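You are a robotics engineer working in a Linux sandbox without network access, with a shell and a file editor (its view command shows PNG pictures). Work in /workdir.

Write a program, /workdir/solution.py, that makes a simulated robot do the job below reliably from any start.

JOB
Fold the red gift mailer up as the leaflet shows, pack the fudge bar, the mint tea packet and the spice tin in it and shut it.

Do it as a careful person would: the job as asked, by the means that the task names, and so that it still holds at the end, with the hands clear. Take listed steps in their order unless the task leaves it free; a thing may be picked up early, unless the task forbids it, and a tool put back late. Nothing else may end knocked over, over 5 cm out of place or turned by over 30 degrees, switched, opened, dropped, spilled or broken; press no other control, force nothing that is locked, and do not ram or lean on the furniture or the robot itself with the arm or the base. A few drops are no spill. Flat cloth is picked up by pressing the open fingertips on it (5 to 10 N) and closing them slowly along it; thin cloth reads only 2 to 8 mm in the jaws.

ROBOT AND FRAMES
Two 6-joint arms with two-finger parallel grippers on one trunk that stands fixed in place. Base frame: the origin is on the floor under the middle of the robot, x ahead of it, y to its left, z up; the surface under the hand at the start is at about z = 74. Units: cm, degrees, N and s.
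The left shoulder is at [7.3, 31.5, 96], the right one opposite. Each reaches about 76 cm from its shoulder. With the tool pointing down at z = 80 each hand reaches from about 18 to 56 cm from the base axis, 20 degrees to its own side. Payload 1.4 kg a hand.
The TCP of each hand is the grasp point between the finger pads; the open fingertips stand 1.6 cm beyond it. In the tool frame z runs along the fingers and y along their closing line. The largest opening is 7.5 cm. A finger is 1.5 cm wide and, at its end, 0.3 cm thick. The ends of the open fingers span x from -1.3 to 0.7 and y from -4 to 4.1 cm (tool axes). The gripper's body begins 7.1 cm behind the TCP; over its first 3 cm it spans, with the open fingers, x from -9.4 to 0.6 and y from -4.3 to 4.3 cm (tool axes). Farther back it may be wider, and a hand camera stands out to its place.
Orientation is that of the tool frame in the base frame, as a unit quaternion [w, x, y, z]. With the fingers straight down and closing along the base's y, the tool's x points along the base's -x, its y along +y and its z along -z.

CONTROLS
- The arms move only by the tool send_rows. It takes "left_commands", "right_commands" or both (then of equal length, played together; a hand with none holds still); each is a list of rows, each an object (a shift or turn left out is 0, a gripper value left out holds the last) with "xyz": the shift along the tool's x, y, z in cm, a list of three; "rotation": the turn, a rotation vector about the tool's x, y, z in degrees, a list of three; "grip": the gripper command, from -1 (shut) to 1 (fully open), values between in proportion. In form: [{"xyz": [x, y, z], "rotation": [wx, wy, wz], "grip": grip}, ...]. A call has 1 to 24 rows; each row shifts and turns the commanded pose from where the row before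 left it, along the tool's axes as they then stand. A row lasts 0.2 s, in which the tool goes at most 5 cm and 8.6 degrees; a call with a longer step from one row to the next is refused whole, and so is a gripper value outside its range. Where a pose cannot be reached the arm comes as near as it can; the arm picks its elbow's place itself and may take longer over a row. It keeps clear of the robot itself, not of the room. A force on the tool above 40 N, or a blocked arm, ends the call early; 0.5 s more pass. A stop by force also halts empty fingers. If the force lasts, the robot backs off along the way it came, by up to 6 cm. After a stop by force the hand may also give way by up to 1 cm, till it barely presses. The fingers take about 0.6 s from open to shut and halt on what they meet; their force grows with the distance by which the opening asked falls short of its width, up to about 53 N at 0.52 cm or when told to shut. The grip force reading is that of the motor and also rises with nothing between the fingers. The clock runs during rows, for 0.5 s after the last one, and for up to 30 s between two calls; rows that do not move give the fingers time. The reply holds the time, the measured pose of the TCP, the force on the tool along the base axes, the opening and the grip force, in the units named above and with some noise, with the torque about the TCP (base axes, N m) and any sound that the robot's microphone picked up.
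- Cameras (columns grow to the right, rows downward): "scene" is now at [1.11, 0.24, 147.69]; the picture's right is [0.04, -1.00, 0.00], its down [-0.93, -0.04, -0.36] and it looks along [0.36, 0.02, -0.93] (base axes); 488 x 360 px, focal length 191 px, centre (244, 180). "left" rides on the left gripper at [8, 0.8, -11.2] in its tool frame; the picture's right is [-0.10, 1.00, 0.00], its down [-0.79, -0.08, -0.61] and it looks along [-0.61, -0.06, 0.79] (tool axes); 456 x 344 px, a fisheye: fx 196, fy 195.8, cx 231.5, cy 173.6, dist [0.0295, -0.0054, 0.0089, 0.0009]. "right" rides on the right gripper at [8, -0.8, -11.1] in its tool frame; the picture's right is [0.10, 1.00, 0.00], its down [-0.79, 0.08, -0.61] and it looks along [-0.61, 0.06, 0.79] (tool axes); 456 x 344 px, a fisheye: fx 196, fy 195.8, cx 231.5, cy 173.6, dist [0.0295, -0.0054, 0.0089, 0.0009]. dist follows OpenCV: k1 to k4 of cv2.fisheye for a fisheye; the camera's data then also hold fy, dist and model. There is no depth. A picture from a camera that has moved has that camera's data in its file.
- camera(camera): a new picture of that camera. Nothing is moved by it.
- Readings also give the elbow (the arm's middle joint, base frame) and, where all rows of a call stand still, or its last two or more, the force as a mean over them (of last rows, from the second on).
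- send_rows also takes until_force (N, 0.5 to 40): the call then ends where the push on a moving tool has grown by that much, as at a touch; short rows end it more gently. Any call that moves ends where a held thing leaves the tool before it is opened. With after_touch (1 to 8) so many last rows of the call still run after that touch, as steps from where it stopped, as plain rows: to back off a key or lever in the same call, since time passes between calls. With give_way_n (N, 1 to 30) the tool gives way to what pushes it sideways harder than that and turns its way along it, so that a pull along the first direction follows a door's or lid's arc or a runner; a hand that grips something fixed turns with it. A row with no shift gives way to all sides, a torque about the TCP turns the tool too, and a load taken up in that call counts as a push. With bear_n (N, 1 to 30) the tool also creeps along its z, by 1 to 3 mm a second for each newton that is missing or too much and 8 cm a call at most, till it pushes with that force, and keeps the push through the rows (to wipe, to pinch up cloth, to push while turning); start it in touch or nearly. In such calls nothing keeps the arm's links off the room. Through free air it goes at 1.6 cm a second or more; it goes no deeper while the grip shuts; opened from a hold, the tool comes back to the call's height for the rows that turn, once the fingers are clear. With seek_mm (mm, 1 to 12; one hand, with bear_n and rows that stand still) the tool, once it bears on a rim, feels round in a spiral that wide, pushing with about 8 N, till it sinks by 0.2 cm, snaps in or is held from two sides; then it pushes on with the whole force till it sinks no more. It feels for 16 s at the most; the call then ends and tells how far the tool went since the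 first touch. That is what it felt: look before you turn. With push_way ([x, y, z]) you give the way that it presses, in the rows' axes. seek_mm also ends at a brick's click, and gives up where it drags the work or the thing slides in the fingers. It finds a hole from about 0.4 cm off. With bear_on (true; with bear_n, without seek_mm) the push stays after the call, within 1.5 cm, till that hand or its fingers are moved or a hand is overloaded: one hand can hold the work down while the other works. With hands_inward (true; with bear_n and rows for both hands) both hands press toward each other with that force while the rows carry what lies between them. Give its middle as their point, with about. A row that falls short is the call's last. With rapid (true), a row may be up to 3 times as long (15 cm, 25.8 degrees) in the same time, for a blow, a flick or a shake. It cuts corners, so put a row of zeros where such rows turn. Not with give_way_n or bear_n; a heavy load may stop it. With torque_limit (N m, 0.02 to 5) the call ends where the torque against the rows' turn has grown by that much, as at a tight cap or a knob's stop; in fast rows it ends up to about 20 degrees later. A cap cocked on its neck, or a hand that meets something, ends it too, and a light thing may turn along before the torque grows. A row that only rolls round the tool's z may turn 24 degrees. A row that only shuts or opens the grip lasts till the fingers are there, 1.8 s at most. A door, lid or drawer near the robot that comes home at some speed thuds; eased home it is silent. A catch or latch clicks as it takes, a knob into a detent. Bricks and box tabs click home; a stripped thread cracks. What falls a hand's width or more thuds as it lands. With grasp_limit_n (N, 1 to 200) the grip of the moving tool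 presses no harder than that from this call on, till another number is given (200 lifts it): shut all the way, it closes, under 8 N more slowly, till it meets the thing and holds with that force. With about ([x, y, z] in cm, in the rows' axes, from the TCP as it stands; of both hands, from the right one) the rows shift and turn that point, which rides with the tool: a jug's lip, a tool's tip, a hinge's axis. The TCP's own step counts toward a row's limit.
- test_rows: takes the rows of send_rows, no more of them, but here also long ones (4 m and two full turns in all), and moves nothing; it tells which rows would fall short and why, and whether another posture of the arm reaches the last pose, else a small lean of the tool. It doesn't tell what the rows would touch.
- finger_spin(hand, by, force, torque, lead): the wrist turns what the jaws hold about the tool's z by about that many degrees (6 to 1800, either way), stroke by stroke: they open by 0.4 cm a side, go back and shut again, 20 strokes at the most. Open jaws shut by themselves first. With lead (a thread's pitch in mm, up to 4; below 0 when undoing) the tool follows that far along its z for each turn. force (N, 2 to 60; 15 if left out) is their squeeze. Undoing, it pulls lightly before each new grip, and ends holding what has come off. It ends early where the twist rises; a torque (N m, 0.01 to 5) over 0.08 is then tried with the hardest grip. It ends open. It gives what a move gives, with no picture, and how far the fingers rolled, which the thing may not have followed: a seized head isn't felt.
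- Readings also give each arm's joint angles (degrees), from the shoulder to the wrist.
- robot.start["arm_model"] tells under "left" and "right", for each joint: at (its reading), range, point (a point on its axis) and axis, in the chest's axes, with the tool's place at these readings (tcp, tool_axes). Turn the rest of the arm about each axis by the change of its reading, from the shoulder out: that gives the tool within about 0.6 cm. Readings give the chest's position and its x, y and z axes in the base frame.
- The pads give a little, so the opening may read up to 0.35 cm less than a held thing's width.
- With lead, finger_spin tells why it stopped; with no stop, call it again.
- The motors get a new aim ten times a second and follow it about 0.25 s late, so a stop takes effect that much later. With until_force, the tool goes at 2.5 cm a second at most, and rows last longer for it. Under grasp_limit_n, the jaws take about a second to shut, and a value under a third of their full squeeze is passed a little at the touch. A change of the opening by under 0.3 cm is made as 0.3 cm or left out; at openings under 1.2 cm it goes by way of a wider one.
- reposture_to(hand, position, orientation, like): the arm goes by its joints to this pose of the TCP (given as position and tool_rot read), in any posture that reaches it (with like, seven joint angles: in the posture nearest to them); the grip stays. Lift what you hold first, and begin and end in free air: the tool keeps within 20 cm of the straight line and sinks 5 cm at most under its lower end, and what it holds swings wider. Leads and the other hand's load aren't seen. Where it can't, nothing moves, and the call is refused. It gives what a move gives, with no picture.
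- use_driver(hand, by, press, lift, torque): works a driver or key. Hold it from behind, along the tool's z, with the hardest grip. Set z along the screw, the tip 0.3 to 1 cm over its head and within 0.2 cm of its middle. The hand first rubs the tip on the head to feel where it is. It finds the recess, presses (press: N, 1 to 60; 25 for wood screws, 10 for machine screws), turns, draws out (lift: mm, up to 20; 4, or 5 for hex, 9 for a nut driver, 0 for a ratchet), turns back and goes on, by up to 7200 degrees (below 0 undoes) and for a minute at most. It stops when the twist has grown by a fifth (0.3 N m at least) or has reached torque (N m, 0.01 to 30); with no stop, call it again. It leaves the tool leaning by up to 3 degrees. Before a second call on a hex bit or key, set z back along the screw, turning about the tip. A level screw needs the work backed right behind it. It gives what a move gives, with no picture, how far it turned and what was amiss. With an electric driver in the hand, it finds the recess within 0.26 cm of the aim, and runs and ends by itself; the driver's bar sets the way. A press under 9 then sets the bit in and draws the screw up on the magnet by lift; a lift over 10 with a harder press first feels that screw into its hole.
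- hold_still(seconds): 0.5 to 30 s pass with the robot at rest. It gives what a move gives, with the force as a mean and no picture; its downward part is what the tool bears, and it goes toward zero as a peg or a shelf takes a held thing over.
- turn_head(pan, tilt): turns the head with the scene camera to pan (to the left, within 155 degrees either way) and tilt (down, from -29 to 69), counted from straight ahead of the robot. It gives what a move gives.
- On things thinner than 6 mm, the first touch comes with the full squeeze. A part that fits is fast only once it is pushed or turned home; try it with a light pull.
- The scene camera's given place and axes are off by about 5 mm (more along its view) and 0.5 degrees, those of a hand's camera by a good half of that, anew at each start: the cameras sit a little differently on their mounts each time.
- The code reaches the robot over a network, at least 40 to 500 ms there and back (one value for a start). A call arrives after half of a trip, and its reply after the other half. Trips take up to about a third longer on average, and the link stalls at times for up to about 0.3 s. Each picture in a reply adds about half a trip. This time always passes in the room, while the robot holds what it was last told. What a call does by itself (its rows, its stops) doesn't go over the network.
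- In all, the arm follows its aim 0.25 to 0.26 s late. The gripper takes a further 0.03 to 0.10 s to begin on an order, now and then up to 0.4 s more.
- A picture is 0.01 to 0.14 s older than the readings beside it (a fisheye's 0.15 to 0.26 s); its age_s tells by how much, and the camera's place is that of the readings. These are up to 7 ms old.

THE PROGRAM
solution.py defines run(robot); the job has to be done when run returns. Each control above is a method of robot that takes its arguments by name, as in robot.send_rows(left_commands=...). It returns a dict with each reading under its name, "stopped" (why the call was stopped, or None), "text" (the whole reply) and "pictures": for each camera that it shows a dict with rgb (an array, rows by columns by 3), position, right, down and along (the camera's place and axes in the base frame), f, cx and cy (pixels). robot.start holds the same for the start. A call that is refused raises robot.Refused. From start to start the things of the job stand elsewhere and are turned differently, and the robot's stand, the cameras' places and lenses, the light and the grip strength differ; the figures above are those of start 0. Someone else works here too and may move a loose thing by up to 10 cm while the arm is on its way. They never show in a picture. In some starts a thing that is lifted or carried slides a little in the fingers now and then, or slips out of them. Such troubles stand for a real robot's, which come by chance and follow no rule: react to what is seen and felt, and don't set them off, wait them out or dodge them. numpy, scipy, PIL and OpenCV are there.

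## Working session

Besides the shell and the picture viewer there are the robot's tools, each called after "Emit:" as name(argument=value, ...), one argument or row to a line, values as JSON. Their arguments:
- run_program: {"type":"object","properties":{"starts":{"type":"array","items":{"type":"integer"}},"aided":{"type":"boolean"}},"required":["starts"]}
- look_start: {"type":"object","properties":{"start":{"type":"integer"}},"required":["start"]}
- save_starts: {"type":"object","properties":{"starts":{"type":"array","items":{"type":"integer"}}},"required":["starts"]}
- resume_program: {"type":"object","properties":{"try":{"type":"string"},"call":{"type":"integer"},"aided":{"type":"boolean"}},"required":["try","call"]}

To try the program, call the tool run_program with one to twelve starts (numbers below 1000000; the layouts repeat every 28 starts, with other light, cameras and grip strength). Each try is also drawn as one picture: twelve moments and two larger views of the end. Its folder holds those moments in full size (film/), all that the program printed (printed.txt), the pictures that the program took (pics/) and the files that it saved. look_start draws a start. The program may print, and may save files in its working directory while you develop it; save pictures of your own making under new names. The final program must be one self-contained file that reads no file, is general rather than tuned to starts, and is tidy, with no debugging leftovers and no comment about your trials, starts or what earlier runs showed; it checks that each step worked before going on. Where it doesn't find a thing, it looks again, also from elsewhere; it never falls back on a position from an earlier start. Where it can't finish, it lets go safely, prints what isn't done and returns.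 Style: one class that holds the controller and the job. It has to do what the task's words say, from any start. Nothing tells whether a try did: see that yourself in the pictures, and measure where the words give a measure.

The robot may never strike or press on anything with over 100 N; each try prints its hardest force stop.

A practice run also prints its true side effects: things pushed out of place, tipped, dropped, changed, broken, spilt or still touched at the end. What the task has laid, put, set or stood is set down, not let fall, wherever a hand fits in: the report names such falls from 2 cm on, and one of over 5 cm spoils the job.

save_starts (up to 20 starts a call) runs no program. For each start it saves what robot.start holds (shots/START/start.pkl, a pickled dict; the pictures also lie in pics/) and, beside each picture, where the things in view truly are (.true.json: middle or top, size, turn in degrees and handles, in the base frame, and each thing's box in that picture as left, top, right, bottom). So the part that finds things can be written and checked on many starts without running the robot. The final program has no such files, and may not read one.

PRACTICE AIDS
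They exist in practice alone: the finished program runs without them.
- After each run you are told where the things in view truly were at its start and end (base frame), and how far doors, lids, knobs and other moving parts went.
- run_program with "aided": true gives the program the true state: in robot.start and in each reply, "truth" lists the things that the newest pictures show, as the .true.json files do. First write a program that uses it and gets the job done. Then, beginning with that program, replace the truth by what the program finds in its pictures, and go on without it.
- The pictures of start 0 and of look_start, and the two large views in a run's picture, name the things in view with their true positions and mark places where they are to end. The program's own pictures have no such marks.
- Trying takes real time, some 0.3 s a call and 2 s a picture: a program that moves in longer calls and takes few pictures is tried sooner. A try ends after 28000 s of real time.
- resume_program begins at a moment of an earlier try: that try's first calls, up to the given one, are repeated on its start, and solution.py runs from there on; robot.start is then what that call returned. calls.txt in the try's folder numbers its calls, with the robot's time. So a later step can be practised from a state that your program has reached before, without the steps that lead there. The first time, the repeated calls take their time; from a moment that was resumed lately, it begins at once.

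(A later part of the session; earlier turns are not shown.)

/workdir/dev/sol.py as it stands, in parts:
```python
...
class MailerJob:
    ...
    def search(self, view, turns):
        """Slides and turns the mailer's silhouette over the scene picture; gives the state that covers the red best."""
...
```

```bash
cd /workdir; cmp solution.py v/final_099.py && echo fallback-in-place; sed -n 95,186p runs/101_start80/out.txt | cut -c1-230
```

```text
fallback-in-place
270 L crease_front<raise_front [-0.0,-0.3,3.1 lid-6 flap+17] | 35.8,0.5,76.4 -83 t23 front=23 back=23 lid=6
270 >> the front wall is not up | 35.8,0.5,76.4 -83 t23 front=23 back=23 lid=6
== 270 call 270 t=497.3
284 L place_blank<raise_front [-0.2,0.3,-0.8 front-6 back+4 lid-10] | 35.8,0.5,76.4 -83 t23 front=29 back=19 lid=9 flap=16?
284 plan 3 [10.4  0. ] left -21.5-5.2j 9.0 to 38.1+1.9j 262 | 35.8,0.5,76.4 -83 t23 front=29 back=19 lid=9 flap=16?
286 pushed 94 d -23.0,3.7,-0.2 at -23.1,3.9,0.1 F 1,-9,3 | 38.3,1.7,74.2 -101 t0 front=23 back=22 lid=6 flap=16?
288 L align<align [lid-7] | 38.3,1.7,74.2 -101 t0 front=23 back=22 lid=6 flap=16?
289 plan 1 [3.6 0. ] right 21.5-5.2j 6.0 to 39.2+0.3j 270 | 38.3,1.7,74.2 -101 t0 front=28 back=17 lid=11 flap=16?
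291 pushed -94 d 23.4,0.0,0.0 at 23.6,-0.6,0.2 F -0,-6,7 | 39.6,0.9,74.2 -92 t0 front=23 back=21 lid=6 flap=16?
292 more d 23.5,0.5,0.0 at 23.7,-0.0,0.2 F -1,-6,6 | 39.7,0.9,74.2 -91 t0 front=23 back=21 lid=6 flap=16?
294 L align<align [lid-7] | 39.8,0.8,74.2 -91 t0 front=23 back=21 lid=6 flap=16?
== 295 call 295 t=546.6
300 L hold<fold_front [lid-7 rbe-16 rw-20] | 39.8,0.8,74.1 -91 t0 front=23 back=21 lid=6 flap=5?
300 hold 21 d 4.0,3.6,0.3 at 3.7,2.9,0.4 F 1,-1,24 | 39.8,0.8,74.1 -91 t0 front=23 back=21 lid=6 flap=5?
305 over d -4.0,-1.6,4.0 at -4.4,-1.7,4.0 F -3,-9,7 | 39.8,0.8,74.1 -91 t0 front=139 back=21 lid=6 flap=5? lfe=-7 rfe=-7
306 held d -4.0,-1.6,4.0 at -4.4,-1.6,4.0 F -3,-8,7 | 39.8,0.8,74.1 -91 t0 front=140 back=21 lid=6 flap=5? lfe=-9 rfe=-9
311 L fold_front<raise_front [lid-6 rbe-14 rw-18] | 39.8,0.8,74.1 -91 t0 front=83 back=21 lid=6 flap=5?
312 >> the back wall is not up | 40.2,0.8,76.3 -91 t21 front=83 back=21 lid=6 flap=5?
== 312 call 312 t=589.0
318 L hold<fold_back [lid-4 rbe-12 rw-16] | 39.8,0.8,74.2 -91 t0 front=83 back=20 lid=5 flap=5?
318 hold 26 d 20.4,-0.2,0.3 at 20.5,-0.7,0.3 F 0,0,30 | 39.8,0.8,74.2 -91 t0 front=83 back=20 lid=5 flap=5?
322 swept d -9.9,-5.0,11.0 at -10.4,-5.5,10.6 F -1,6,0 | 39.8,0.8,74.2 -91 t0 front=83 back=128 lid=18 lw=4
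324 slid d -7.0,1.8,4.8 at -6.7,-0.8,5.6 F -1,-6,10 | 39.8,0.8,74.1 -91 t0 front=81 back=141 lid=17 lbe=-8 rbe=-8
325 over d -7.0,0.4,3.1 at -6.6,-1.1,5.1 F -5,2,16 | 39.8,0.8,74.1 -91 t0 front=69 back=144 lid=16 lbe=-14 rbe=-15
330 urged 12 d -7.0,0.4,3.1 at -6.7,-1.9,4.1 F -3,3,17 | 39.8,0.8,74.1 -91 t0 front=52 back=152 lid=13 lbe=-38 rbe=-38
332 back d -11.0,3.5,5.8 at -10.6,4.2,6.3 F 2,8,-2 | 39.8,0.8,74.2 -91 t0 front=59 back=113 lid=9 lbe=-21 rbe=-41
337 L fold_back<raise_rear [lid-8 lw+11 rbe+14 rw+6] | 39.8,0.8,74.2 -91 t0 front=59 back=100 lid=9 flap=24? lbe=-32 rbe=-41
338 >> the right back ear is not in | 39.8,0.8,74.1 -91 t0 front=59 back=100 lid=10 flap=24? lbe=-32 rbe=-41
== 338 call 338 t=647.4
343 L take_front<fold_ear [-0.4,0.0,-0.1 lid-8 flap+24 lw+10 rw+7] | 39.8,0.8,74.1 -91 t0 front=57 back=101 lid=9 lbe=-32 rbe=-26?
NOTE 344 the left forearm leant on something, up to 7 N 
NOTE 345 the left forearm leant on something, up to 4 N 
349 L take_front<fold_ear [-0.5,0.1,0.4 lid-8 flap+18 lw+10] | 41.1,0.3,74.2 -92 t0 front=85 back=90 lid=10 lbe=-32 rbe=-40? rw=7?
349 front held 0.24 d -3.7,-7.0,4.2 at -3.2,-6.0,4.9 F 1,1,14 | 41.1,0.3,74.2 -92 t0 front=85 back=90 lid=10 lbe=-32 rbe=-40? rw=7?
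355 L lean_back<fold_ear [-0.3,-0.2,-0.2 lid-7 rw+4] | 41.1,0.3,74.2 -92 t0 front=85 back=81 lid=10 flap=14? lbe=-35? lw=11? rbe=-40
359 over d 5.7,3.5,1.7 at 5.8,3.3,1.5 F 2,-4,4 | 41.1,0.3,74.2 -92 t0 front=85 back=89 lid=10 flap=14? lbe=-35? lw=11? rbe=148
360 held d 5.7,3.5,1.7 at 5.7,3.5,1.5 F 3,-4,5 | 41.1,0.3,74.2 -92 t0 front=85 back=88 lid=10 flap=14? lbe=-35? lw=11? rbe=152
365 L fold_ear<step2 [-0.4,-0.2,0.1 lid-6 rbe+8] | 41.1,0.3,74.2 -92 t0 front=85 back=88 lid=10 flap=13? lbe=-34? lw=6? rbe=89
365 >> the right front ear is not in | 41.1,0.3,74.2 -92 t0 front=85 back=88 lid=10 flap=13? lbe=-34? lw=6? rbe=89
== 365 call 365 t=696.0
368 over d 6.2,-2.8,1.7 at 6.3,-3.5,1.4 F 1,5,-4 | 41.1,0.3,74.2 -92 t0 front=85 back=88 lid=10 flap=13? lbe=-34? lw=6? rfe=152 rbe=89
369 held d 6.2,-2.8,1.7 at 6.2,-3.4,1.4 F 2,5,-3 | 41.1,0.3,74.2 -92 t0 front=85 back=88 lid=10 flap=13? lbe=-34? lw=6? rfe=152 rbe=89
374 L fold_ear<step2 [-0.3,-0.2,-0.0 lid-5 lw+6 rbe+8] | 41.1,0.3,74.2 -92 t0 front=85 back=88 lid=10 flap=10? lbe=-34? rfe=90 rbe=89
374 >> the right side is not latched | 41.1,0.3,74.2 -92 t0 front=85 back=88 lid=10 flap=10? lbe=-34? rfe=90 rbe=89
== 374 call 374 t=715.4
376 seated d 24.2,-3.0,-0.0 at 24.1,-3.3,0.2 F 7,-7,5 | 41.1,0.3,74.2 -92 t0 front=85 back=88 lid=10 flap=10? lbe=-34? rfe=90 rbe=89
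377 lifted d 21.1,-3.0,6.1 at 21.5,-3.4,6.1 F 4,5,2 | 41.1,0.3,74.2 -92 t0 front=85 back=88 lid=10 flap=10? lbe=-34? rfe=90 rbe=89 rt=16 ri=34
384 L crease_side<close_side [lid-4 rbe+7] | 41.1,0.3,74.2 -92 t0 front=85 back=88 lid=10 flap=7? lbe=-32 rfe=90 rbe=89 rt=3 ri=14
384 >> the right side is not latched | 41.1,0.3,74.2 -92 t0 front=85 back=88 lid=10 flap=7? lbe=-32 rfe=90 rbe=89 ro=6 rt=-11 ri=14
== 384 call 384 t=735.2
389 L straighten_front<close_side [-0.2,-0.3,-0.1 rbe+7 ro-6 rt+11] | 41.1,0.3,74.2 -92 t0 front=88 back=88 lid=10 flap=5? lbe=-32 rfe=90 rbe=89 ro=6 rt=-12 ri=14
391 under d 19.0,-2.3,1.1 at 19.2,-2.9,0.9 F 4,2,-5 | 41.1,0.3,74.2 -92 t0 front=88 back=88 lid=10 flap=5? lbe=-32? rfe=90 rbe=89 ro=7 rt=11 ri=26
392 up d 10.0,-2.3,6.6 at 11.0,-2.3,5.9 F 8,4,-0 | 41.2,0.5,74.2 -91 t0 front=88 back=88 lid=10 flap=5? lbe=-32? rfe=90 rbe=89 ro=70 rt=-8
392 TROUBLE the right hand is caught | 41.2,0.5,74.2 -91 t0 front=88 back=88 lid=10 flap=5? lbe=-32? rfe=90 rbe=89 ro=70 rt=-8
401 L insist<insist [ri+5] | 41.1,0.5,74.1 -92 t0 front=75 back=88 lid=9 flap=3? lbe=-32 rfe=89 rbe=96? ro=32 ri=10
401 >> the right side is not latched | 41.1,0.5,74.1 -92 t0 front=75 back=88 lid=9 flap=3? lbe=-32 rfe=89 rbe=96? ro=32 ri=10
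== 401 call 401 t=762.8
405 L take_front<close_side [] | 41.1,0.5,74.1 -92 t0 front=74 back=89 lid=10 lbe=-32 rfe=90 rbe=97? rw=2? ro=30? ri=13?
412 L take_front<close_side [-0.5,-0.2,0.6 rbe+5] | 39.9,0.0,74.2 -91 t0 front=86 back=88 lid=9 lbe=-32 rfe=90 rbe=89 rw=2? ro=32 ri=12?
412 front held 0.2 d -3.4,-6.3,4.2 at -3.7,-5.9,4.1 F 1,2,12 | 39.9,0.0,74.2 -91 t0 front=86 back=88 lid=9 lbe=-32 rfe=90 rbe=89 rw=2? ro=32 ri=12?
414 under d 19.0,-2.3,1.1 at 19.0,-2.8,1.1 F 3,3,-4 | 39.9,0.0,74.1 -91 t0 front=86 back=88 lid=9 lbe=-32? rfe=90 rbe=89 rw=2? ro=32 ri=10
415 up d 10.0,-2.3,6.6 at 11.2,-2.3,5.8 F 10,5,1 | 40.0,0.1,74.2 -90 t0 front=86 back=88 lid=9 lbe=-32? rfe=90 rbe=89 ro=70 rt=-7 ri=-2
415 TROUBLE the right hand is caught | 40.0,0.1,74.2 -90 t0 front=86 back=88 lid=9 lbe=-32? rfe=90 rbe=89 ro=70 rt=-7 ri=-2
424 L insist<insist [front+4] | 39.8,0.2,74.1 -90 t0 front=76 back=87 lid=13 lbe=-32 rfe=89 rbe=94? ro=34 ri=9
424 >> the right side is not latched | 39.8,0.2,74.1 -90 t0 front=76 back=87 lid=13 lbe=-32 rfe=89 rbe=94? ro=34 ri=9
== 424 call 424 t=801.1
428 L take_front<close_side [lbe-4] | 39.8,0.2,74.1 -90 t0 front=74 back=89 lid=9 lbe=-32 rfe=89 rbe=96? rw=2? ro=32? ri=11?
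434 L take_front<close_side [-0.5,-0.1,0.4 rbe+6] | 40.3,0.2,74.2 -90 t0 front=87 back=89 lid=9 lbe=-32 rfe=89 rbe=89 rw=2? ro=33 ri=11?
434 front held 0.2 d -3.4,-6.2,4.2 at -3.7,-5.9,4.1 F 3,-0,14 | 40.3,0.2,74.2 -90 t0 front=87 back=89 lid=9 lbe=-32 rfe=89 rbe=89 rw=2? ro=33 ri=11?
436 under d 19.0,-2.3,1.1 at 18.9,-2.8,1.0 F 2,3,-4 | 40.3,0.2,74.2 -90 t0 front=87 back=89 lid=9 lbe=-32 rfe=89 rbe=89 rw=2? ro=33 ri=9
437 up d 10.0,-2.3,6.6 at 11.0,-2.3,5.8 F 10,5,0 | 40.4,0.4,74.2 -89 t1 front=87 back=89 lid=9 lbe=-32? rfe=89 rbe=89 ro=70 rt=-7 ri=-2
437 TROUBLE the right hand is caught | 40.4,0.4,74.2 -89 t1 front=87 back=89 lid=9 lbe=-32? rfe=89 rbe=89 ro=70 rt=-7 ri=-2
446 L insist<insist [] | 40.3,0.3,74.1 -90 t0 front=75 back=88 lid=11 lbe=-32 rfe=89 rbe=95? ro=35 ri=8
446 >> the right side is not latched | 40.3,0.3,74.1 -90 t0 front=75 back=88 lid=11 lbe=-32 rfe=89 rbe=95? ro=35 ri=8
== 446 call 446 t=838.0
450 L take_front<close_side [-0.3,0.1,-0.0 rfe-4] | 40.3,0.3,74.1 -90 t0 front=74 back=89 lid=9 lbe=-32 rfe=89 rbe=96? rw=2? ro=33? ri=11?
457 L take_front<close_side [-0.5,-0.1,0.5 rfe-5 rbe+4] | 39.8,0.0,74.2 -90 t0 front=86 back=89 lid=9 lbe=-32 rfe=89 rbe=89 rw=2? ro=34 ri=11?
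457 front held 0.24 d -3.3,-6.2,4.2 at -3.7,-5.9,4.0 F 2,2,10 | 39.8,0.0,74.2 -90 t0 front=86 back=89 lid=9 lbe=-32 rfe=89 rbe=89 rw=2? ro=34 ri=11?
STOP 459 stopped in row 5 (right hand): the force on the tool passed  [0.0, 0.9, 1.9] [-1.7, 3.3, 1.2]
459 TROUBLE stopped in row 5 (right hand): the force on the tool passed its limit at 40 N (the readings are from after the stop); the commanded pose is now the measured one | 39.8,0.0,74.1 -90 t0 front=85 back=89 lid=9 lbe=-32 rfe
470 L insist<insist [rfe-5] | 39.6,-0.1,74.1 -91 t0 front=75 back=88 lid=12 flap=-2? lbe=-32 rfe=89 rbe=93? ro=34 ri=8
470 >> the right side is not latched | 39.6,-0.1,74.1 -91 t0 front=75 back=88 lid=12 flap=-2? lbe=-32 rfe=89 rbe=93? ro=34 ri=8
== 470 call 470 t=873.6
474 L take_front<close_side [-0.4,0.2,-0.0 rfe-6] | 39.6,-0.1,74.1 -91 t0 front=74 back=89 lid=9 lbe=-33 rfe=89 rbe=94? rw=2? ro=32? ri=11?
480 L take_front<close_side [-0.5,-0.1,0.5 rfe-6] | 39.9,0.0,74.2 -91 t0 front=87 back=89 lid=9 flap=-2? lbe=-33 rfe=89 rbe=89 rw=2? ro=34 ri=11?
480 front held 0.24 d -3.5,-6.0,4.2 at -3.5,-5.9,4.0 F 4,1,14 | 39.9,0.0,74.2 -91 t0 front=87 back=89 lid=9 flap=-2? lbe=-33 rfe=89 rbe=89 rw=2? ro=34 ri=11?
482 under d 19.0,-2.3,1.1 at 18.8,-2.7,1.1 F 3,3,-4 | 39.9,0.0,74.2 -91 t0 front=87 back=89 lid=9 flap=-2? lbe=-33 rfe=89 rbe=89 rw=2? ro=34 ri=8
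483 up d 10.0,-2.3,6.6 at 11.1,-2.1,5.9 F 10,4,0 | 40.0,0.2,74.2 -90 t0 front=87 back=89 lid=9 flap=-2? lbe=-33? rfe=89 rbe=89 ro=70 rt=-7 ri=-2
483 TROUBLE the right hand is caught | 40.0,0.2,74.2 -90 t0 front=87 back=89 lid=9 flap=-2? lbe=-33? rfe=89 rbe=89 ro=70 rt=-7 ri=-2
492 L insist<insist [-0.4,0.1,0.0 rfe-6] | 39.9,0.1,74.1 -91 t0 front=75 back=89 lid=9 flap=-2? lbe=-33 rfe=89 rbe=90? ro=36 ri=8
ine 32, in job
def job(j): j.patience=5; j.do_job()
```

```bash
cd /workdir; python3 - <<'E'
import glob,re
for d in sorted(glob.glob('runs/09[5-9]_start*')+glob.glob('runs/10*_start*')):
    try: L=open(d+'/out.txt').read().split('\n')
    except: continue
    for i,l in enumerate(L):
        if re.match(r'\d+ under d',l):
            h='r' if not re.search(r'under d -',l) else 'l'
            st=l.split('|')[1]
            g=lambda k,s=st: (re.search(r' '+k+r'=(-?\d+)',s) or [0,'0'])[1]
            prev=[x for x in L[:i] if ' L ' in x][-1]
            err=re.search(r'\[(.*?)\]',prev)[1]
            up=L[i+1].split('|')
            nxt=[x for x in L[i:] if ' L ' in x][0]
            print(d[5:],h,'front',g('front'),'back',g('back'),'lid',g('lid'),'wing',g(h+'w'),'fe',g(h+'fe'),'be',g(h+'be'),'| err',re.sub(r'^[-\d.,]+ ?','',err),'| up back',g('back',up[1]) if len(up)>1 else '', 'o',g(h+'o',up[1]) if len(up)>1 else '', '| then', g(h+'t',nxt), g(h+'i',nxt))
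            break
E
```

```text
098_start12 r front 88 back 85 lid 6 wing 0 fe 93 be 91 | err lbe-5 rbe+5 rt-4 ri+5 | up back 85 o 84 | then 80 99
098_start14 r front 83 back 92 lid 9 wing 0 fe 90 be 82 | err lid-7 lfe-5 lw+6 rt-4 | up back 87 o 85 | then 80 99
098_start15 l front 87 back 86 lid 6 wing 0 fe 92 be 91 | err  | up back 86 o 85 | then 81 98
098_start17 l front 87 back 88 lid 6 wing 0 fe 89 be 91 | err lt-4 li+5 | up back 88 o 85 | then 80 99
098_start18 r front 85 back 85 lid 4 wing 0 fe 94 be 92 | err  | up back 85 o 86 | then 80 99
098_start20 l front 87 back 85 lid 6 wing 0 fe 92 be 91 | err lt-5 li+4 | up back 85 o 85 | then 80 99
098_start21 l front 85 back 85 lid 7 wing 0 fe 93 be 91 | err lt-4 li+4 | up back 85 o 84 | then 82 97
098_start23 r front 88 back 84 lid 6 wing 0 fe 93 be 91 | err rt-5 ri+5 | up back 84 o 83 | then 80 99
098_start24 r front 83 back 71 lid 11 wing 0 fe 93 be 91 | err lid-4 | up back 71 o 85 | then 32 24
098_start25 l front 82 back 87 lid 11 wing 0 fe 94 be 93 | err lid-5 | up back 86 o 85 | then 46 66
098_start26 r front 88 back 87 lid 6 wing 0 fe 90 be 89 | err lbe-5 rbe+8 rt-14 ri+14 | up back 87 o 83 | then 81 99
098_start4 r front 87 back 85 lid 5 wing 0 fe 91 be 87 | err rbe+8 rt-11 ri+12 | up back 85 o 83 | then 81 99
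100_start32 l front 88 back 84 lid 5 wing 0 fe 93 be 93 | err  | up back 84 o 84 | then 81 99
100_start33 r front 87 back 84 lid 6 wing 0 fe 93 be 92 | err lbe-5 rbe+5 | up back 84 o 86 | then 80 99
100_start34 l front 88 back 84 lid 5 wing 0 fe 92 be 92 | err li+5 | up back 84 o 87 | then 80 99
100_start37 l front 86 back 86 lid 4 wing 0 fe 90 be 92 | err lfe+4 lt-4 li+4 | up back 86 o 86 | then 80 99
100_start38 r front 87 back 86 lid 7 wing 0 fe 93 be 91 | err ro-6 rt+11 | up back 86 o 85 | then 81 99
100_start39 l front 87 back 86 lid 6 wing 0 fe 93 be 89 | err lt-4 li+5 | up back 86 o 83 | then 80 99
100_start40 r front 88 back 85 lid 5 wing 0 fe 94 be 89 | err lbe-4 ri+5 | up back 85 o 84 | then 80 99
100_start43 r front 87 back 86 lid 6 wing 0 fe 95 be 92 | err rt-4 ri+5 | up back 86 o 87 | then 80 99
100_start44 r front 86 back 85 lid 5 wing -2 fe 93 be 87 | err rt-7 ri+8 | up back 85 o 84 | then 81 99
100_start47 r front 87 back 87 lid 9 wing 0 fe 93 be 91 | err ro-8 rt+14 ri+6 | up back 87 o 85 | then 80 99
100_start52 r front 87 back 86 lid 9 wing 0 fe 92 be 91 | err rbe+4 rt-4 ri+5 | up back 86 o 87 | then 81 99
100_start53 l front 87 back 85 lid 8 wing 0 fe 93 be 93 | err  | up back 85 o 87 | then 80 99
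101_start56 r front 87 back 85 lid 5 wing 0 fe 94 be 88 | err rbe+5 | up back 85 o 83 | then 80 99
101_start57 l front 87 back 86 lid 6 wing 0 fe 90 be 92 | err lt-4 li+5 | up back 86 o 87 | then 80 99
101_start58 r front 86 back 86 lid 7 wing -2 fe 92 be 92 | err lbe-5 | up back 86 o 85 | then 81 99
101_start63 r front 87 back 89 lid 5 wing 0 fe 89 be 90 | err rbe+4 rt-4 ri+5 | up back 89 o 85 | then 80 99
101_start64 r front 86 back 85 lid 4 wing 0 fe 91 be 93 | err rt-5 ri+6 | up back 85 o 87 | then 80 100
101_start69 l front 87 back 87 lid 5 wing 0 fe 94 be 89 | err lbe+6 lt-4 li+5 rbe-5 | up back 87 o 83 | then 81 99
101_start70 l front 87 back 86 lid 4 wing 0 fe 91 be 92 | err rbe-5 | up back 86 o 84 | then 80 99
101_start73 l front 87 back 85 lid 5 wing 0 fe 93 be 90 | err lfe-4 lbe+6 lt-6 li+7 | up back 85 o 84 | then 80 99
101_start74 l front 88 back 88 lid 6 wing 0 fe 93 be 92 | err  | up back 88 o 85 | then 80 99
101_start76 r front 86 back 90 lid 6 wing 0 fe 93 be 60 | err rbe+28 rt-4 ri+5 | up back 78 o 82 | then 72 108
101_start80 r front 88 back 88 lid 10 wing 0 fe 90 be 89 | err rbe+7 ro-6 rt+11 | up back 88 o 70 | then 0 10
101_start82 l front 87 back 86 lid 6 wing 0 fe 93 be 91 | err lbe+6 | up back 86 o 85 | then 80 99
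```

```bash
cd /workdir; grep -n "" runs/101_start76/out.txt | sed -n '/back wall is not up/,$p' | cut -d: -f2- | grep -v "^==" | sed 's/ | [0-9.,-]* -[0-9]* t[0-9]*/ |/' | cut -c1-175 | head -80
```

```text
196 >> the back wall is not up | front=83 back=21 lid=6 flap=4?
202 L hold<fold_back [rbe-6 rw-12] | front=83 back=20 lid=5 flap=4?
202 hold 26 d 20.5,-0.3,0.3 at 20.7,-0.6,0.3 F -1,-0,31 | front=83 back=20 lid=5 flap=4?
206 swept d -9.9,-5.0,10.9 at -10.4,-5.5,10.7 F 0,6,-0 | front=83 back=127 lid=17 lw=4
208 slid d -7.0,1.8,4.8 at -7.6,-0.2,5.2 F -4,-6,9 | front=82 back=140 lid=12 lbe=-7 rbe=-7
209 over d -7.0,0.4,3.1 at -7.7,-0.4,4.7 F -8,2,17 | front=79 back=144 lid=10 lbe=-15 rbe=-15
214 urged 12 d -7.0,0.4,3.1 at -7.9,-1.2,3.6 F -6,4,20 | front=62 back=153 lid=4 lbe=-44 rbe=-44
216 back d -11.0,3.5,5.8 at -10.2,4.2,6.3 F 3,8,-2 | front=66 back=113 lid=6 lbe=-22 rbe=-42 ro=-2
221 L fold_back<raise_rear [] | front=67 back=100 lid=6 flap=4? lbe=-33 rbe=-42
222 >> the right back ear is not in | front=66 back=101 lid=6 flap=4? lbe=-33 rbe=-42
227 L take_front<fold_ear [] | front=66 back=101 lid=6 lbe=-33 rbe=-42?
234 L take_front<fold_ear [back+5 lid-8] | front=86 back=94 lid=6 lbe=-33 rbe=-43?
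234 front held 0.22 d -3.1,-6.2,4.2 at -3.4,-5.9,4.1 F 4,2,12 | front=86 back=94 lid=6 lbe=-33 rbe=-43?
240 L lean_back<fold_ear [lid-4] | front=86 back=81 lid=6 lbe=-33 rbe=-42
249 over d 5.7,3.5,1.7 at 5.6,2.9,1.0 F 2,-8,6 | front=88 back=68 lid=5 lbe=-33? rbe=124
250 held d 5.7,3.5,1.7 at 5.5,2.9,1.0 F 2,-6,6 | front=88 back=67 lid=5 lbe=-33? rbe=125
255 L fold_ear<step2 [rbe+20] | front=86 back=80 lid=4 lbe=-37? rbe=71
255 >> the right front ear is not in | front=86 back=80 lid=4 lbe=-37? rbe=71
259 over d 5.7,-3.4,1.6 at 5.9,-3.6,1.2 F 1,5,-5 | front=86 back=80 lid=4? lbe=-34 rfe=158 rbe=74
260 held d 5.7,-3.4,1.6 at 5.8,-3.6,1.2 F 0,4,-5 | front=86 back=80 lid=4? lbe=-34 rfe=158 rbe=74
265 L fold_ear<step2 [rbe+29] | front=86 back=80 lid=3? lbe=-34 rfe=93 rbe=59
265 >> the right side is not latched | front=86 back=80 lid=3? lbe=-34 rfe=93 rbe=59
267 seated d 24.2,-3.0,0.0 at 24.1,-3.0,0.2 F 8,-7,6 | front=86 back=80 lid=3? lbe=-34 rfe=93 rbe=59
268 lifted d 21.1,-3.0,6.1 at 21.2,-3.0,5.9 F 3,5,1 | front=86 back=80 lid=5 lbe=-34? rfe=93 rbe=59 rt=16 ri=38
275 L crease_side<close_side [rt-5 ri+6] | front=86 back=80 lid=6 lbe=-34 rfe=93 rbe=87? rt=5 ri=19
275 >> the right side is not latched | front=86 back=80 lid=6 lbe=-34 rfe=93 rbe=87? rt=5 ri=19
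277 straight d 7.6,6.7,3.3 at 7.6,6.4,3.0 F 3,8,-5 | front=86 back=93 lid=6 lbe=-34? rfe=93 rbe=59 rt=5 ri=18
282 L straighten_back<close_side [rbe+28 rt-4 ri+5] | front=86 back=93 lid=6 lbe=-38? rfe=93 rbe=59 rt=5 ri=18
284 under d 19.0,-2.3,1.1 at 19.1,-2.7,0.7 F 3,3,-4 | front=86 back=90 lid=6 lbe=-38? rfe=93 rbe=60 ro=5 rt=11 ri=29
285 up d 10.0,-2.3,6.6 at 9.9,-2.4,6.4 F 2,5,-5 | front=87 back=78 lid=5 lbe=-38? rfe=93 rbe=87 ro=82 rt=5 ri=18
286 8 2.97 d 9.3,-2.3,9.6 at 9.2,-2.4,9.3 F -0,-1,-4 | front=86 back=80 lid=5 lbe=-38? rfe=93 rbe=88 ro=86 rt=5 ri=18
287 35 3.56 d 8.3,-2.3,9.5 at 8.0,-2.7,9.1 F 4,4,-0 | front=86 back=80 lid=5 lbe=-38? rfe=95 rbe=92 ro=91 rt=15 ri=28
288 55 3.57 d 7.7,-2.3,9.0 at 7.6,-2.8,8.8 F 4,1,2 | front=86 back=80 lid=5 lbe=-38? rfe=107 rbe=95 ro=91 rt=28 ri=32
289 75 3.58 d 7.3,-2.3,8.4 at 7.2,-2.7,8.0 F 2,-1,3 | front=86 back=80 lid=6 lbe=-38? rfe=104 rbe=95 ro=91 rt=64 ri=32
290 100 2.74 d 7.0,-2.3,7.5 at 6.7,-2.8,7.2 F 2,-3,6 | front=86 back=81 lid=6 lbe=-38? rfe=93 rbe=95 ro=90 rt=75 ri=47
291 120 3.07 d 6.7,-2.3,6.5 at 6.2,-2.7,6.3 F 3,-4,5 | front=86 back=81 lid=6 lbe=-38? rfe=93 rbe=92 ro=89 rt=76 ri=57
292 135 3.37 d 6.1,-2.3,5.1 at 5.7,-2.7,4.8 F 3,-4,3 | front=86 back=81 lid=6 lbe=-38? rfe=92 rbe=89 ro=89 rt=75 ri=71
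293 150 3.3 d 6.3,-2.3,3.7 at 5.8,-2.5,3.5 F 3,-4,3 | front=86 back=81 lid=5 lbe=-38? rfe=91 rbe=89 ro=89 rt=73 ri=82
296 squeezed 0.85 d 8.6,-1.3,1.1 at 8.3,-1.3,1.0 F -6,4,-2 | front=86 back=82 lid=5 lbe=-38? rfe=90 rbe=90 ro=90 rt=68 ri=112
300 pinch 5 3.9 d 8.8,-1.3,3.6 at 8.4,-1.1,3.6 F -1,-1,-1 | front=86 back=82 lid=6 lbe=-38? rfe=90 rbe=90 ro=90 rt=67 ri=113
304 drawn 24 0.98 6.2 d 8.8,-1.3,3.6 at 8.6,-2.5,1.4 F -4,3,9 | front=86 back=82 lid=5 lbe=-38? rfe=90 rbe=90 ro=90 rt=69 ri=111
309 pinch 8 9.6 d 8.8,-1.3,3.6 at 8.4,-1.2,3.6 F -2,0,-0 | front=86 back=82 lid=6 lbe=-38? rfe=90 rbe=90 ro=90 rt=68 ri=112
314 drawn 28 0.97 11.3 d 8.8,-1.3,3.6 at 8.7,-2.2,2.0 F -3,3,15 | front=86 back=82 lid=5 lbe=-38? rfe=89 rbe=89 ro=90 rt=70 ri=110
319 pinch 11 11.3 d 8.8,-1.3,3.6 at 8.5,-1.3,3.6 F -2,2,0 | front=86 back=82 lid=5 lbe=-38? rfe=90 rbe=90 ro=90 rt=68 ri=112
325 drawn 32 0.95 14.0 d 8.8,-1.3,3.6 at 8.7,-2.3,1.7 F -4,4,18 | front=86 back=82 lid=5 lbe=-38? rfe=89 rbe=90 ro=90 rt=72 ri=109
332 L latch_side<close_side [lbe-4 ro-4 rt-4] | front=86 back=82 lid=6 lbe=-35 rfe=90 rbe=87? ro=90 rt=72 ri=108
332 >> the right side is not latched | front=86 back=82 lid=6 lbe=-35 rfe=90 rbe=87? ro=90 rt=72 ri=108
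334 straight d 7.6,6.9,3.3 at 7.5,6.6,3.0 F 1,7,-4 | front=86 back=88 lid=6 lbe=-35? rfe=90 rbe=90 ro=90 rt=71 ri=108
339 L straighten_back<close_side [ro-5 ri+4] | front=86 back=89 lid=6 lbe=-39? rfe=89 rbe=90 ro=90 rt=71 ri=108
344 pinch 5 9.1 d 8.8,-1.3,3.6 at 8.5,-1.5,3.2 F -0,-1,3 | front=86 back=88 lid=5 lbe=-39? rfe=90 rbe=90 ro=90 rt=70 ri=110
347 drawn 20 0.97 7.5 d 8.8,-1.3,3.6 at 8.6,-2.0,1.8 F -4,2,11 | front=86 back=88 lid=5 lbe=-39? rfe=90 rbe=90 ro=90 rt=72 ri=109
352 pinch 8 9.8 d 8.8,-1.3,3.6 at 8.5,-1.3,3.6 F -1,1,1 | front=86 back=88 lid=4 lbe=-39? rfe=90 rbe=90 ro=90 rt=69 ri=111
358 drawn 32 0.87 32.2 d 8.8,-1.3,3.6 at 8.8,-2.2,2.5 F -4,1,24 | front=86 back=88 lid=4 lbe=-39? rfe=90 rbe=90 ro=90 rt=70 ri=110
363 pinch 8 9.1 d 8.8,-1.3,3.6 at 8.5,-1.3,3.4 F -2,-1,0 | front=86 back=88 lid=4 lbe=-39? rfe=90 rbe=90 ro=90 rt=68 ri=112
368 drawn 28 0.95 11.5 d 8.8,-1.3,3.6 at 8.8,-2.2,1.9 F -3,2,16 | front=86 back=88 lid=3 lbe=-39? rfe=90 rbe=89 ro=90 rt=71 ri=110
375 L latch_side<close_side [lbe-4 rt+20 ri-23] | front=86 back=88 lid=4 lbe=-34 rfe=89 rbe=86? ro=51 rt=41 ri=67
375 >> the right side is not latched | front=86 back=88 lid=4 lbe=-34 rfe=89 rbe=86? ro=51 rt=41 ri=67
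377 under d 19.0,-2.3,1.1 at 19.0,-2.8,0.7 F 1,3,-3 | front=86 back=88 lid=4 lbe=-35 rfe=89 rbe=85 ro=50 rt=41 ri=67
378 up d 10.0,-2.3,6.6 at 9.8,-2.5,6.6 F 2,3,-5 | front=86 back=88 lid=4 lbe=-35? rfe=89 rbe=89 ro=85 rt=41 ri=67
379 8 3.0 d 9.3,-2.3,9.6 at 9.2,-2.5,9.5 F -1,-1,-4 | front=86 back=88 lid=4 lbe=-35? rfe=89 rbe=88 ro=77 rt=41 ri=67
380 35 3.61 d 8.3,-2.3,9.5 at 7.8,-3.1,8.7 F 1,4,-3 | front=86 back=88 lid=4 lbe=-35? rfe=89 rbe=89 ro=82 rt=41 ri=67
381 55 3.42 d 7.7,-2.3,9.0 at 7.7,-3.3,7.7 F -0,3,-3 | front=86 back=88 lid=4 lbe=-35? rfe=89 rbe=88 ro=79 rt=45 ri=71
382 75 3.43 d 7.3,-2.3,8.4 at 7.4,-3.4,7.4 F 1,1,0 | front=87 back=88 lid=4 lbe=-35? rfe=95 rbe=88 ro=80 rt=46 ri=72
STOP 383 stopped in row 3 (right hand): the held thing left the tool; [-0.9, 0.1, 2.6] [-0.1, 0.3, 0.2]
384 100 2.88 d 7.0,-2.3,7.5 at 7.3,-3.3,6.7 F 2,-5,4 | front=86 back=87 lid=4 lbe=-35? rfe=89 rbe=89 ro=86 rt=25 ri=108
385 120 2.88 d 6.7,-2.3,6.5 at 6.8,-3.3,5.7 F 2,-3,3 | front=86 back=87 lid=4 lbe=-35? rfe=89 rbe=89 ro=87 rt=33 ri=110
386 135 3.5 d 6.1,-2.3,5.1 at 6.2,-3.1,4.6 F 3,-4,2 | front=86 back=87 lid=4 lbe=-35? rfe=89 rbe=89 ro=88 rt=35 ri=113
387 150 3.21 d 6.3,-2.3,3.7 at 6.1,-2.8,3.4 F 4,-4,3 | front=86 back=87 lid=4 lbe=-35? rfe=89 rbe=89 ro=89 rt=37 ri=118
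390 squeezed 0.87 d 8.6,-1.3,1.1 at 8.7,-1.3,1.1 F -4,3,-3 | front=87 back=87 lid=4 lbe=-35? rfe=90 rbe=90 ro=90 rt=59 ri=121
394 pinch 5 3.6 d 8.8,-1.3,3.6 at 8.6,-1.1,3.7 F -2,1,-0 | front=87 back=87 lid=4 lbe=-35? rfe=90 rbe=90 ro=90 rt=52 ri=123
400 drawn 32 0.83 37.0 d 8.8,-1.3,3.6 at 9.0,-2.0,2.8 F -2,2,24 | front=87 back=87 lid=4 lbe=-35? rfe=90 rbe=90 ro=90 rt=60 ri=120
405 pinch 5 15.7 d 8.8,-1.3,3.6 at 8.6,-1.0,4.2 F 2,-2,1 | front=86 back=87 lid=4 lbe=-35? rfe=90 rbe=90 ro=90 rt=54 ri=123
411 drawn 32 0.83 44.2 d 8.8,-1.3,3.6 at 9.1,-1.8,3.2 F 0,-1,28 | front=86 back=88 lid=4 lbe=-35? rfe=90 rbe=90 ro=90 rt=59 ri=120
416 pinch 5 4.3 d 8.8,-1.3,3.6 at 8.7,-0.9,3.9 F 1,-2,2 | front=86 back=88 lid=4 lbe=-35? rfe=90 rbe=90 ro=90 rt=56 ri=121
422 drawn 32 0.85 26.3 d 8.8,-1.3,3.6 at 9.1,-2.0,2.4 F -2,1,27 | front=86 back=88 lid=4 lbe=-35? rfe=90 rbe=90 ro=90 rt=61 ri=119
429 L latch_side<close_side [lbe-5 rt+29 ri-29] | front=86 back=87 lid=4 lbe=-35 rfe=89 rbe=86? ro=51 rt=29 ri=71
429 >> the right side is not latched | front=86 back=87 lid=4 lbe=-35 rfe=89 rbe=86? ro=51 rt=29 ri=71
432 under d 19.0,-2.3,1.1 at 18.9,-2.7,1.1 F 2,3,-3 | front=86 back=88 lid=4 lbe=-35 rfe=89 rbe=84 ro=50 rt=29 ri=71
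433 up d 10.0,-2.3,6.6 at 9.6,-2.3,7.0 F 1,5,-4 | front=86 back=87 lid=4 lbe=-35 rfe=89 rbe=89 ro=87 rt=29 ri=71
434 8 3.0 d 9.3,-2.3,9.6 at 9.1,-2.3,9.7 F -1,-1,-4 | front=86 back=87 lid=4 lbe=-35? rfe=90 rbe=88 ro=77 rt=28 ri=70
```

```bash
cd /workdir; python3 - <<'E'
import glob,re,numpy as np
rows=[]
for d in sorted(glob.glob('runs/09[5-9]_start*')+glob.glob('runs/10*_start*')):
    try: L=open(d+'/out.txt').read().split('\n')
    except: continue
    what=None
    for i,l in enumerate(L):
        m=re.search(r'>> the (\w+) (\w+) ear',l)
        if '>>' in l: what=m and (m[1],m[2])
        if what and re.match(r'\d+ held d',l):
            h=what[0][0]; key=h+what[1][0]+'e'
            g=lambda k,s: int((re.search(r' '+k+r'=(-?\d+)',s) or [0,'0'])[1])
            m=re.search(r'd (\S+) at (\S+)',l); a,b=[np.array(eval(v)) for v in m.groups()]
            prev=[x for x in L[:i] if ' L ' in x][-1]
            nxt=[x for x in L[i:] if ' L ' in x]
            if not nxt: continue
            n=int(l.split()[0])-int(prev.split()[0])
            first = not re.search(r'[lr]o=(8|9)\d',l)
            rows.append((what[1],first,g(key,l),f"{d[5:]} {key} calls {n} lag {np.round((b-a)*[np.sign(a[0]),1,1],1)} {np.linalg.norm(b-a):.1f} back {g('back',prev)}>{g('back',l)}>{g('back',nxt[0])} max {g(key,l)} rest {g(key,nxt[0])}"))
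for w in ('back','front'):
  for f in (True,False):
    R=sorted([r for r in rows if r[0]==w and r[1]==f],key=lambda r:r[2]); print(w,f,len(R))
    for r in (R[:14]+R[-6:] if w=='back' and f else R[:5]): print('  ',r[3])
E
```

```text
back True 36
   101_start76 rbe calls 10 lag [-0.2 -0.6 -0.7] 0.9 back 81>67>80 max 125 rest 71
   098_start14 rbe calls 10 lag [-1.  -1.2  0. ] 1.6 back 84>78>80 max 138 rest 81
   100_start44 rbe calls 5 lag [ 0.   0.1 -0.1] 0.1 back 83>85>85 max 148 rest 87
   098_start4 rbe calls 5 lag [ 0.1  0.1 -0.1] 0.2 back 81>85>85 max 149 rest 87
   101_start56 rbe calls 5 lag [ 0.   0.  -0.3] 0.3 back 81>87>87 max 149 rest 88
   098_start26 rbe calls 5 lag [ 0.1  0.1 -0.4] 0.4 back 81>87>87 max 151 rest 89
   101_start69 lbe calls 5 lag [ 0.2  0.1 -0.3] 0.4 back 81>87>87 max 151 rest 89
   100_start39 lbe calls 5 lag [ 0.1  0.2 -0.2] 0.3 back 82>86>86 max 152 rest 89
   100_start40 rbe calls 5 lag [-0.1  0.1 -0.1] 0.2 back 81>85>85 max 152 rest 89
   101_start80 rbe calls 5 lag [ 0.   0.  -0.2] 0.2 back 81>88>88 max 152 rest 89
   101_start63 rbe calls 5 lag [-0.1  0.2 -0.4] 0.5 back 83>89>89 max 153 rest 90
   098_start15 lbe calls 5 lag [ 0.1  0.2 -0.2] 0.3 back 81>87>87 max 154 rest 91
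   098_start21 lbe calls 5 lag [-0.   0.2 -0.1] 0.2 back 81>85>85 max 154 rest 91
   098_start24 rbe calls 5 lag [0.  0.4 0. ] 0.4 back 80>80>80 max 154 rest 91
   100_start37 lbe calls 5 lag [-0.   0.1 -0.1] 0.1 back 82>86>86 max 157 rest 92
   100_start53 lbe calls 5 lag [-0.   0.1 -0.1] 0.1 back 81>85>85 max 157 rest 93
   101_start57 lbe calls 5 lag [-0.2  0.1 -0.2] 0.3 back 81>86>86 max 157 rest 92
   101_start64 rbe calls 5 lag [-0.1  0.2 -0.2] 0.3 back 81>86>86 max 157 rest 92
   101_start70 lbe calls 5 lag [-0.   0.2 -0.2] 0.3 back 82>87>87 max 157 rest 92
   101_start74 lbe calls 5 lag [-0.   0.2 -0.2] 0.3 back 82>88>88 max 157 rest 93
back False 34
   100_start33 lbe calls 10 lag [-1.1 -1.3 -0.3] 1.7 back 88>89>89 max 139 rest 67
   098_start12 lbe calls 5 lag [ 0.1  0.  -0.3] 0.3 back 88>89>89 max 147 rest 86
   101_start69 rbe calls 5 lag [ 0.1  0.  -0.3] 0.3 back 88>89>89 max 147 rest 87
   100_start32 rbe calls 5 lag [ 0.   0.3 -0.4] 0.5 back 88>89>89 max 149 rest 88
   100_start38 lbe calls 5 lag [0.1 0.1 0.1] 0.2 back 88>89>89 max 149 rest 87
front True 36
   098_start17 lfe calls 4 lag [-0.3 -0.4 -0.4] 0.6 back 88>88>88 max 151 rest 89
   101_start63 rfe calls 4 lag [-0.2 -0.4 -0.6] 0.7 back 89>89>89 max 151 rest 89
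   101_start80 rfe calls 4 lag [ 0.  -0.6 -0.3] 0.7 back 88>88>88 max 152 rest 90
   098_start26 rfe calls 5 lag [ 0.2  0.1 -0.2] 0.3 back 87>87>87 max 153 rest 90
   100_start37 lfe calls 4 lag [-0.1 -0.6 -0.3] 0.7 back 86>86>86 max 153 rest 90
front False 33
   100_start53 rfe calls 4 lag [-0.2 -0.4 -0.3] 0.5 back 89>89>89 max 150 rest 88
   101_start69 rfe calls 4 lag [-0.2 -0.4 -0.3] 0.5 back 89>89>89 max 151 rest 89
   098_start17 rfe calls 4 lag [-0.2 -0.6 -0.4] 0.7 back 89>89>89 max 152 rest 89
   101_start74 rfe calls 4 lag [ 0.  -0.6 -0.3] 0.7 back 89>89>89 max 153 rest 90
   100_start47 lfe calls 4 lag [-0.2 -0.5 -0.3] 0.6 back 89>89>89 max 154 rest 91
```

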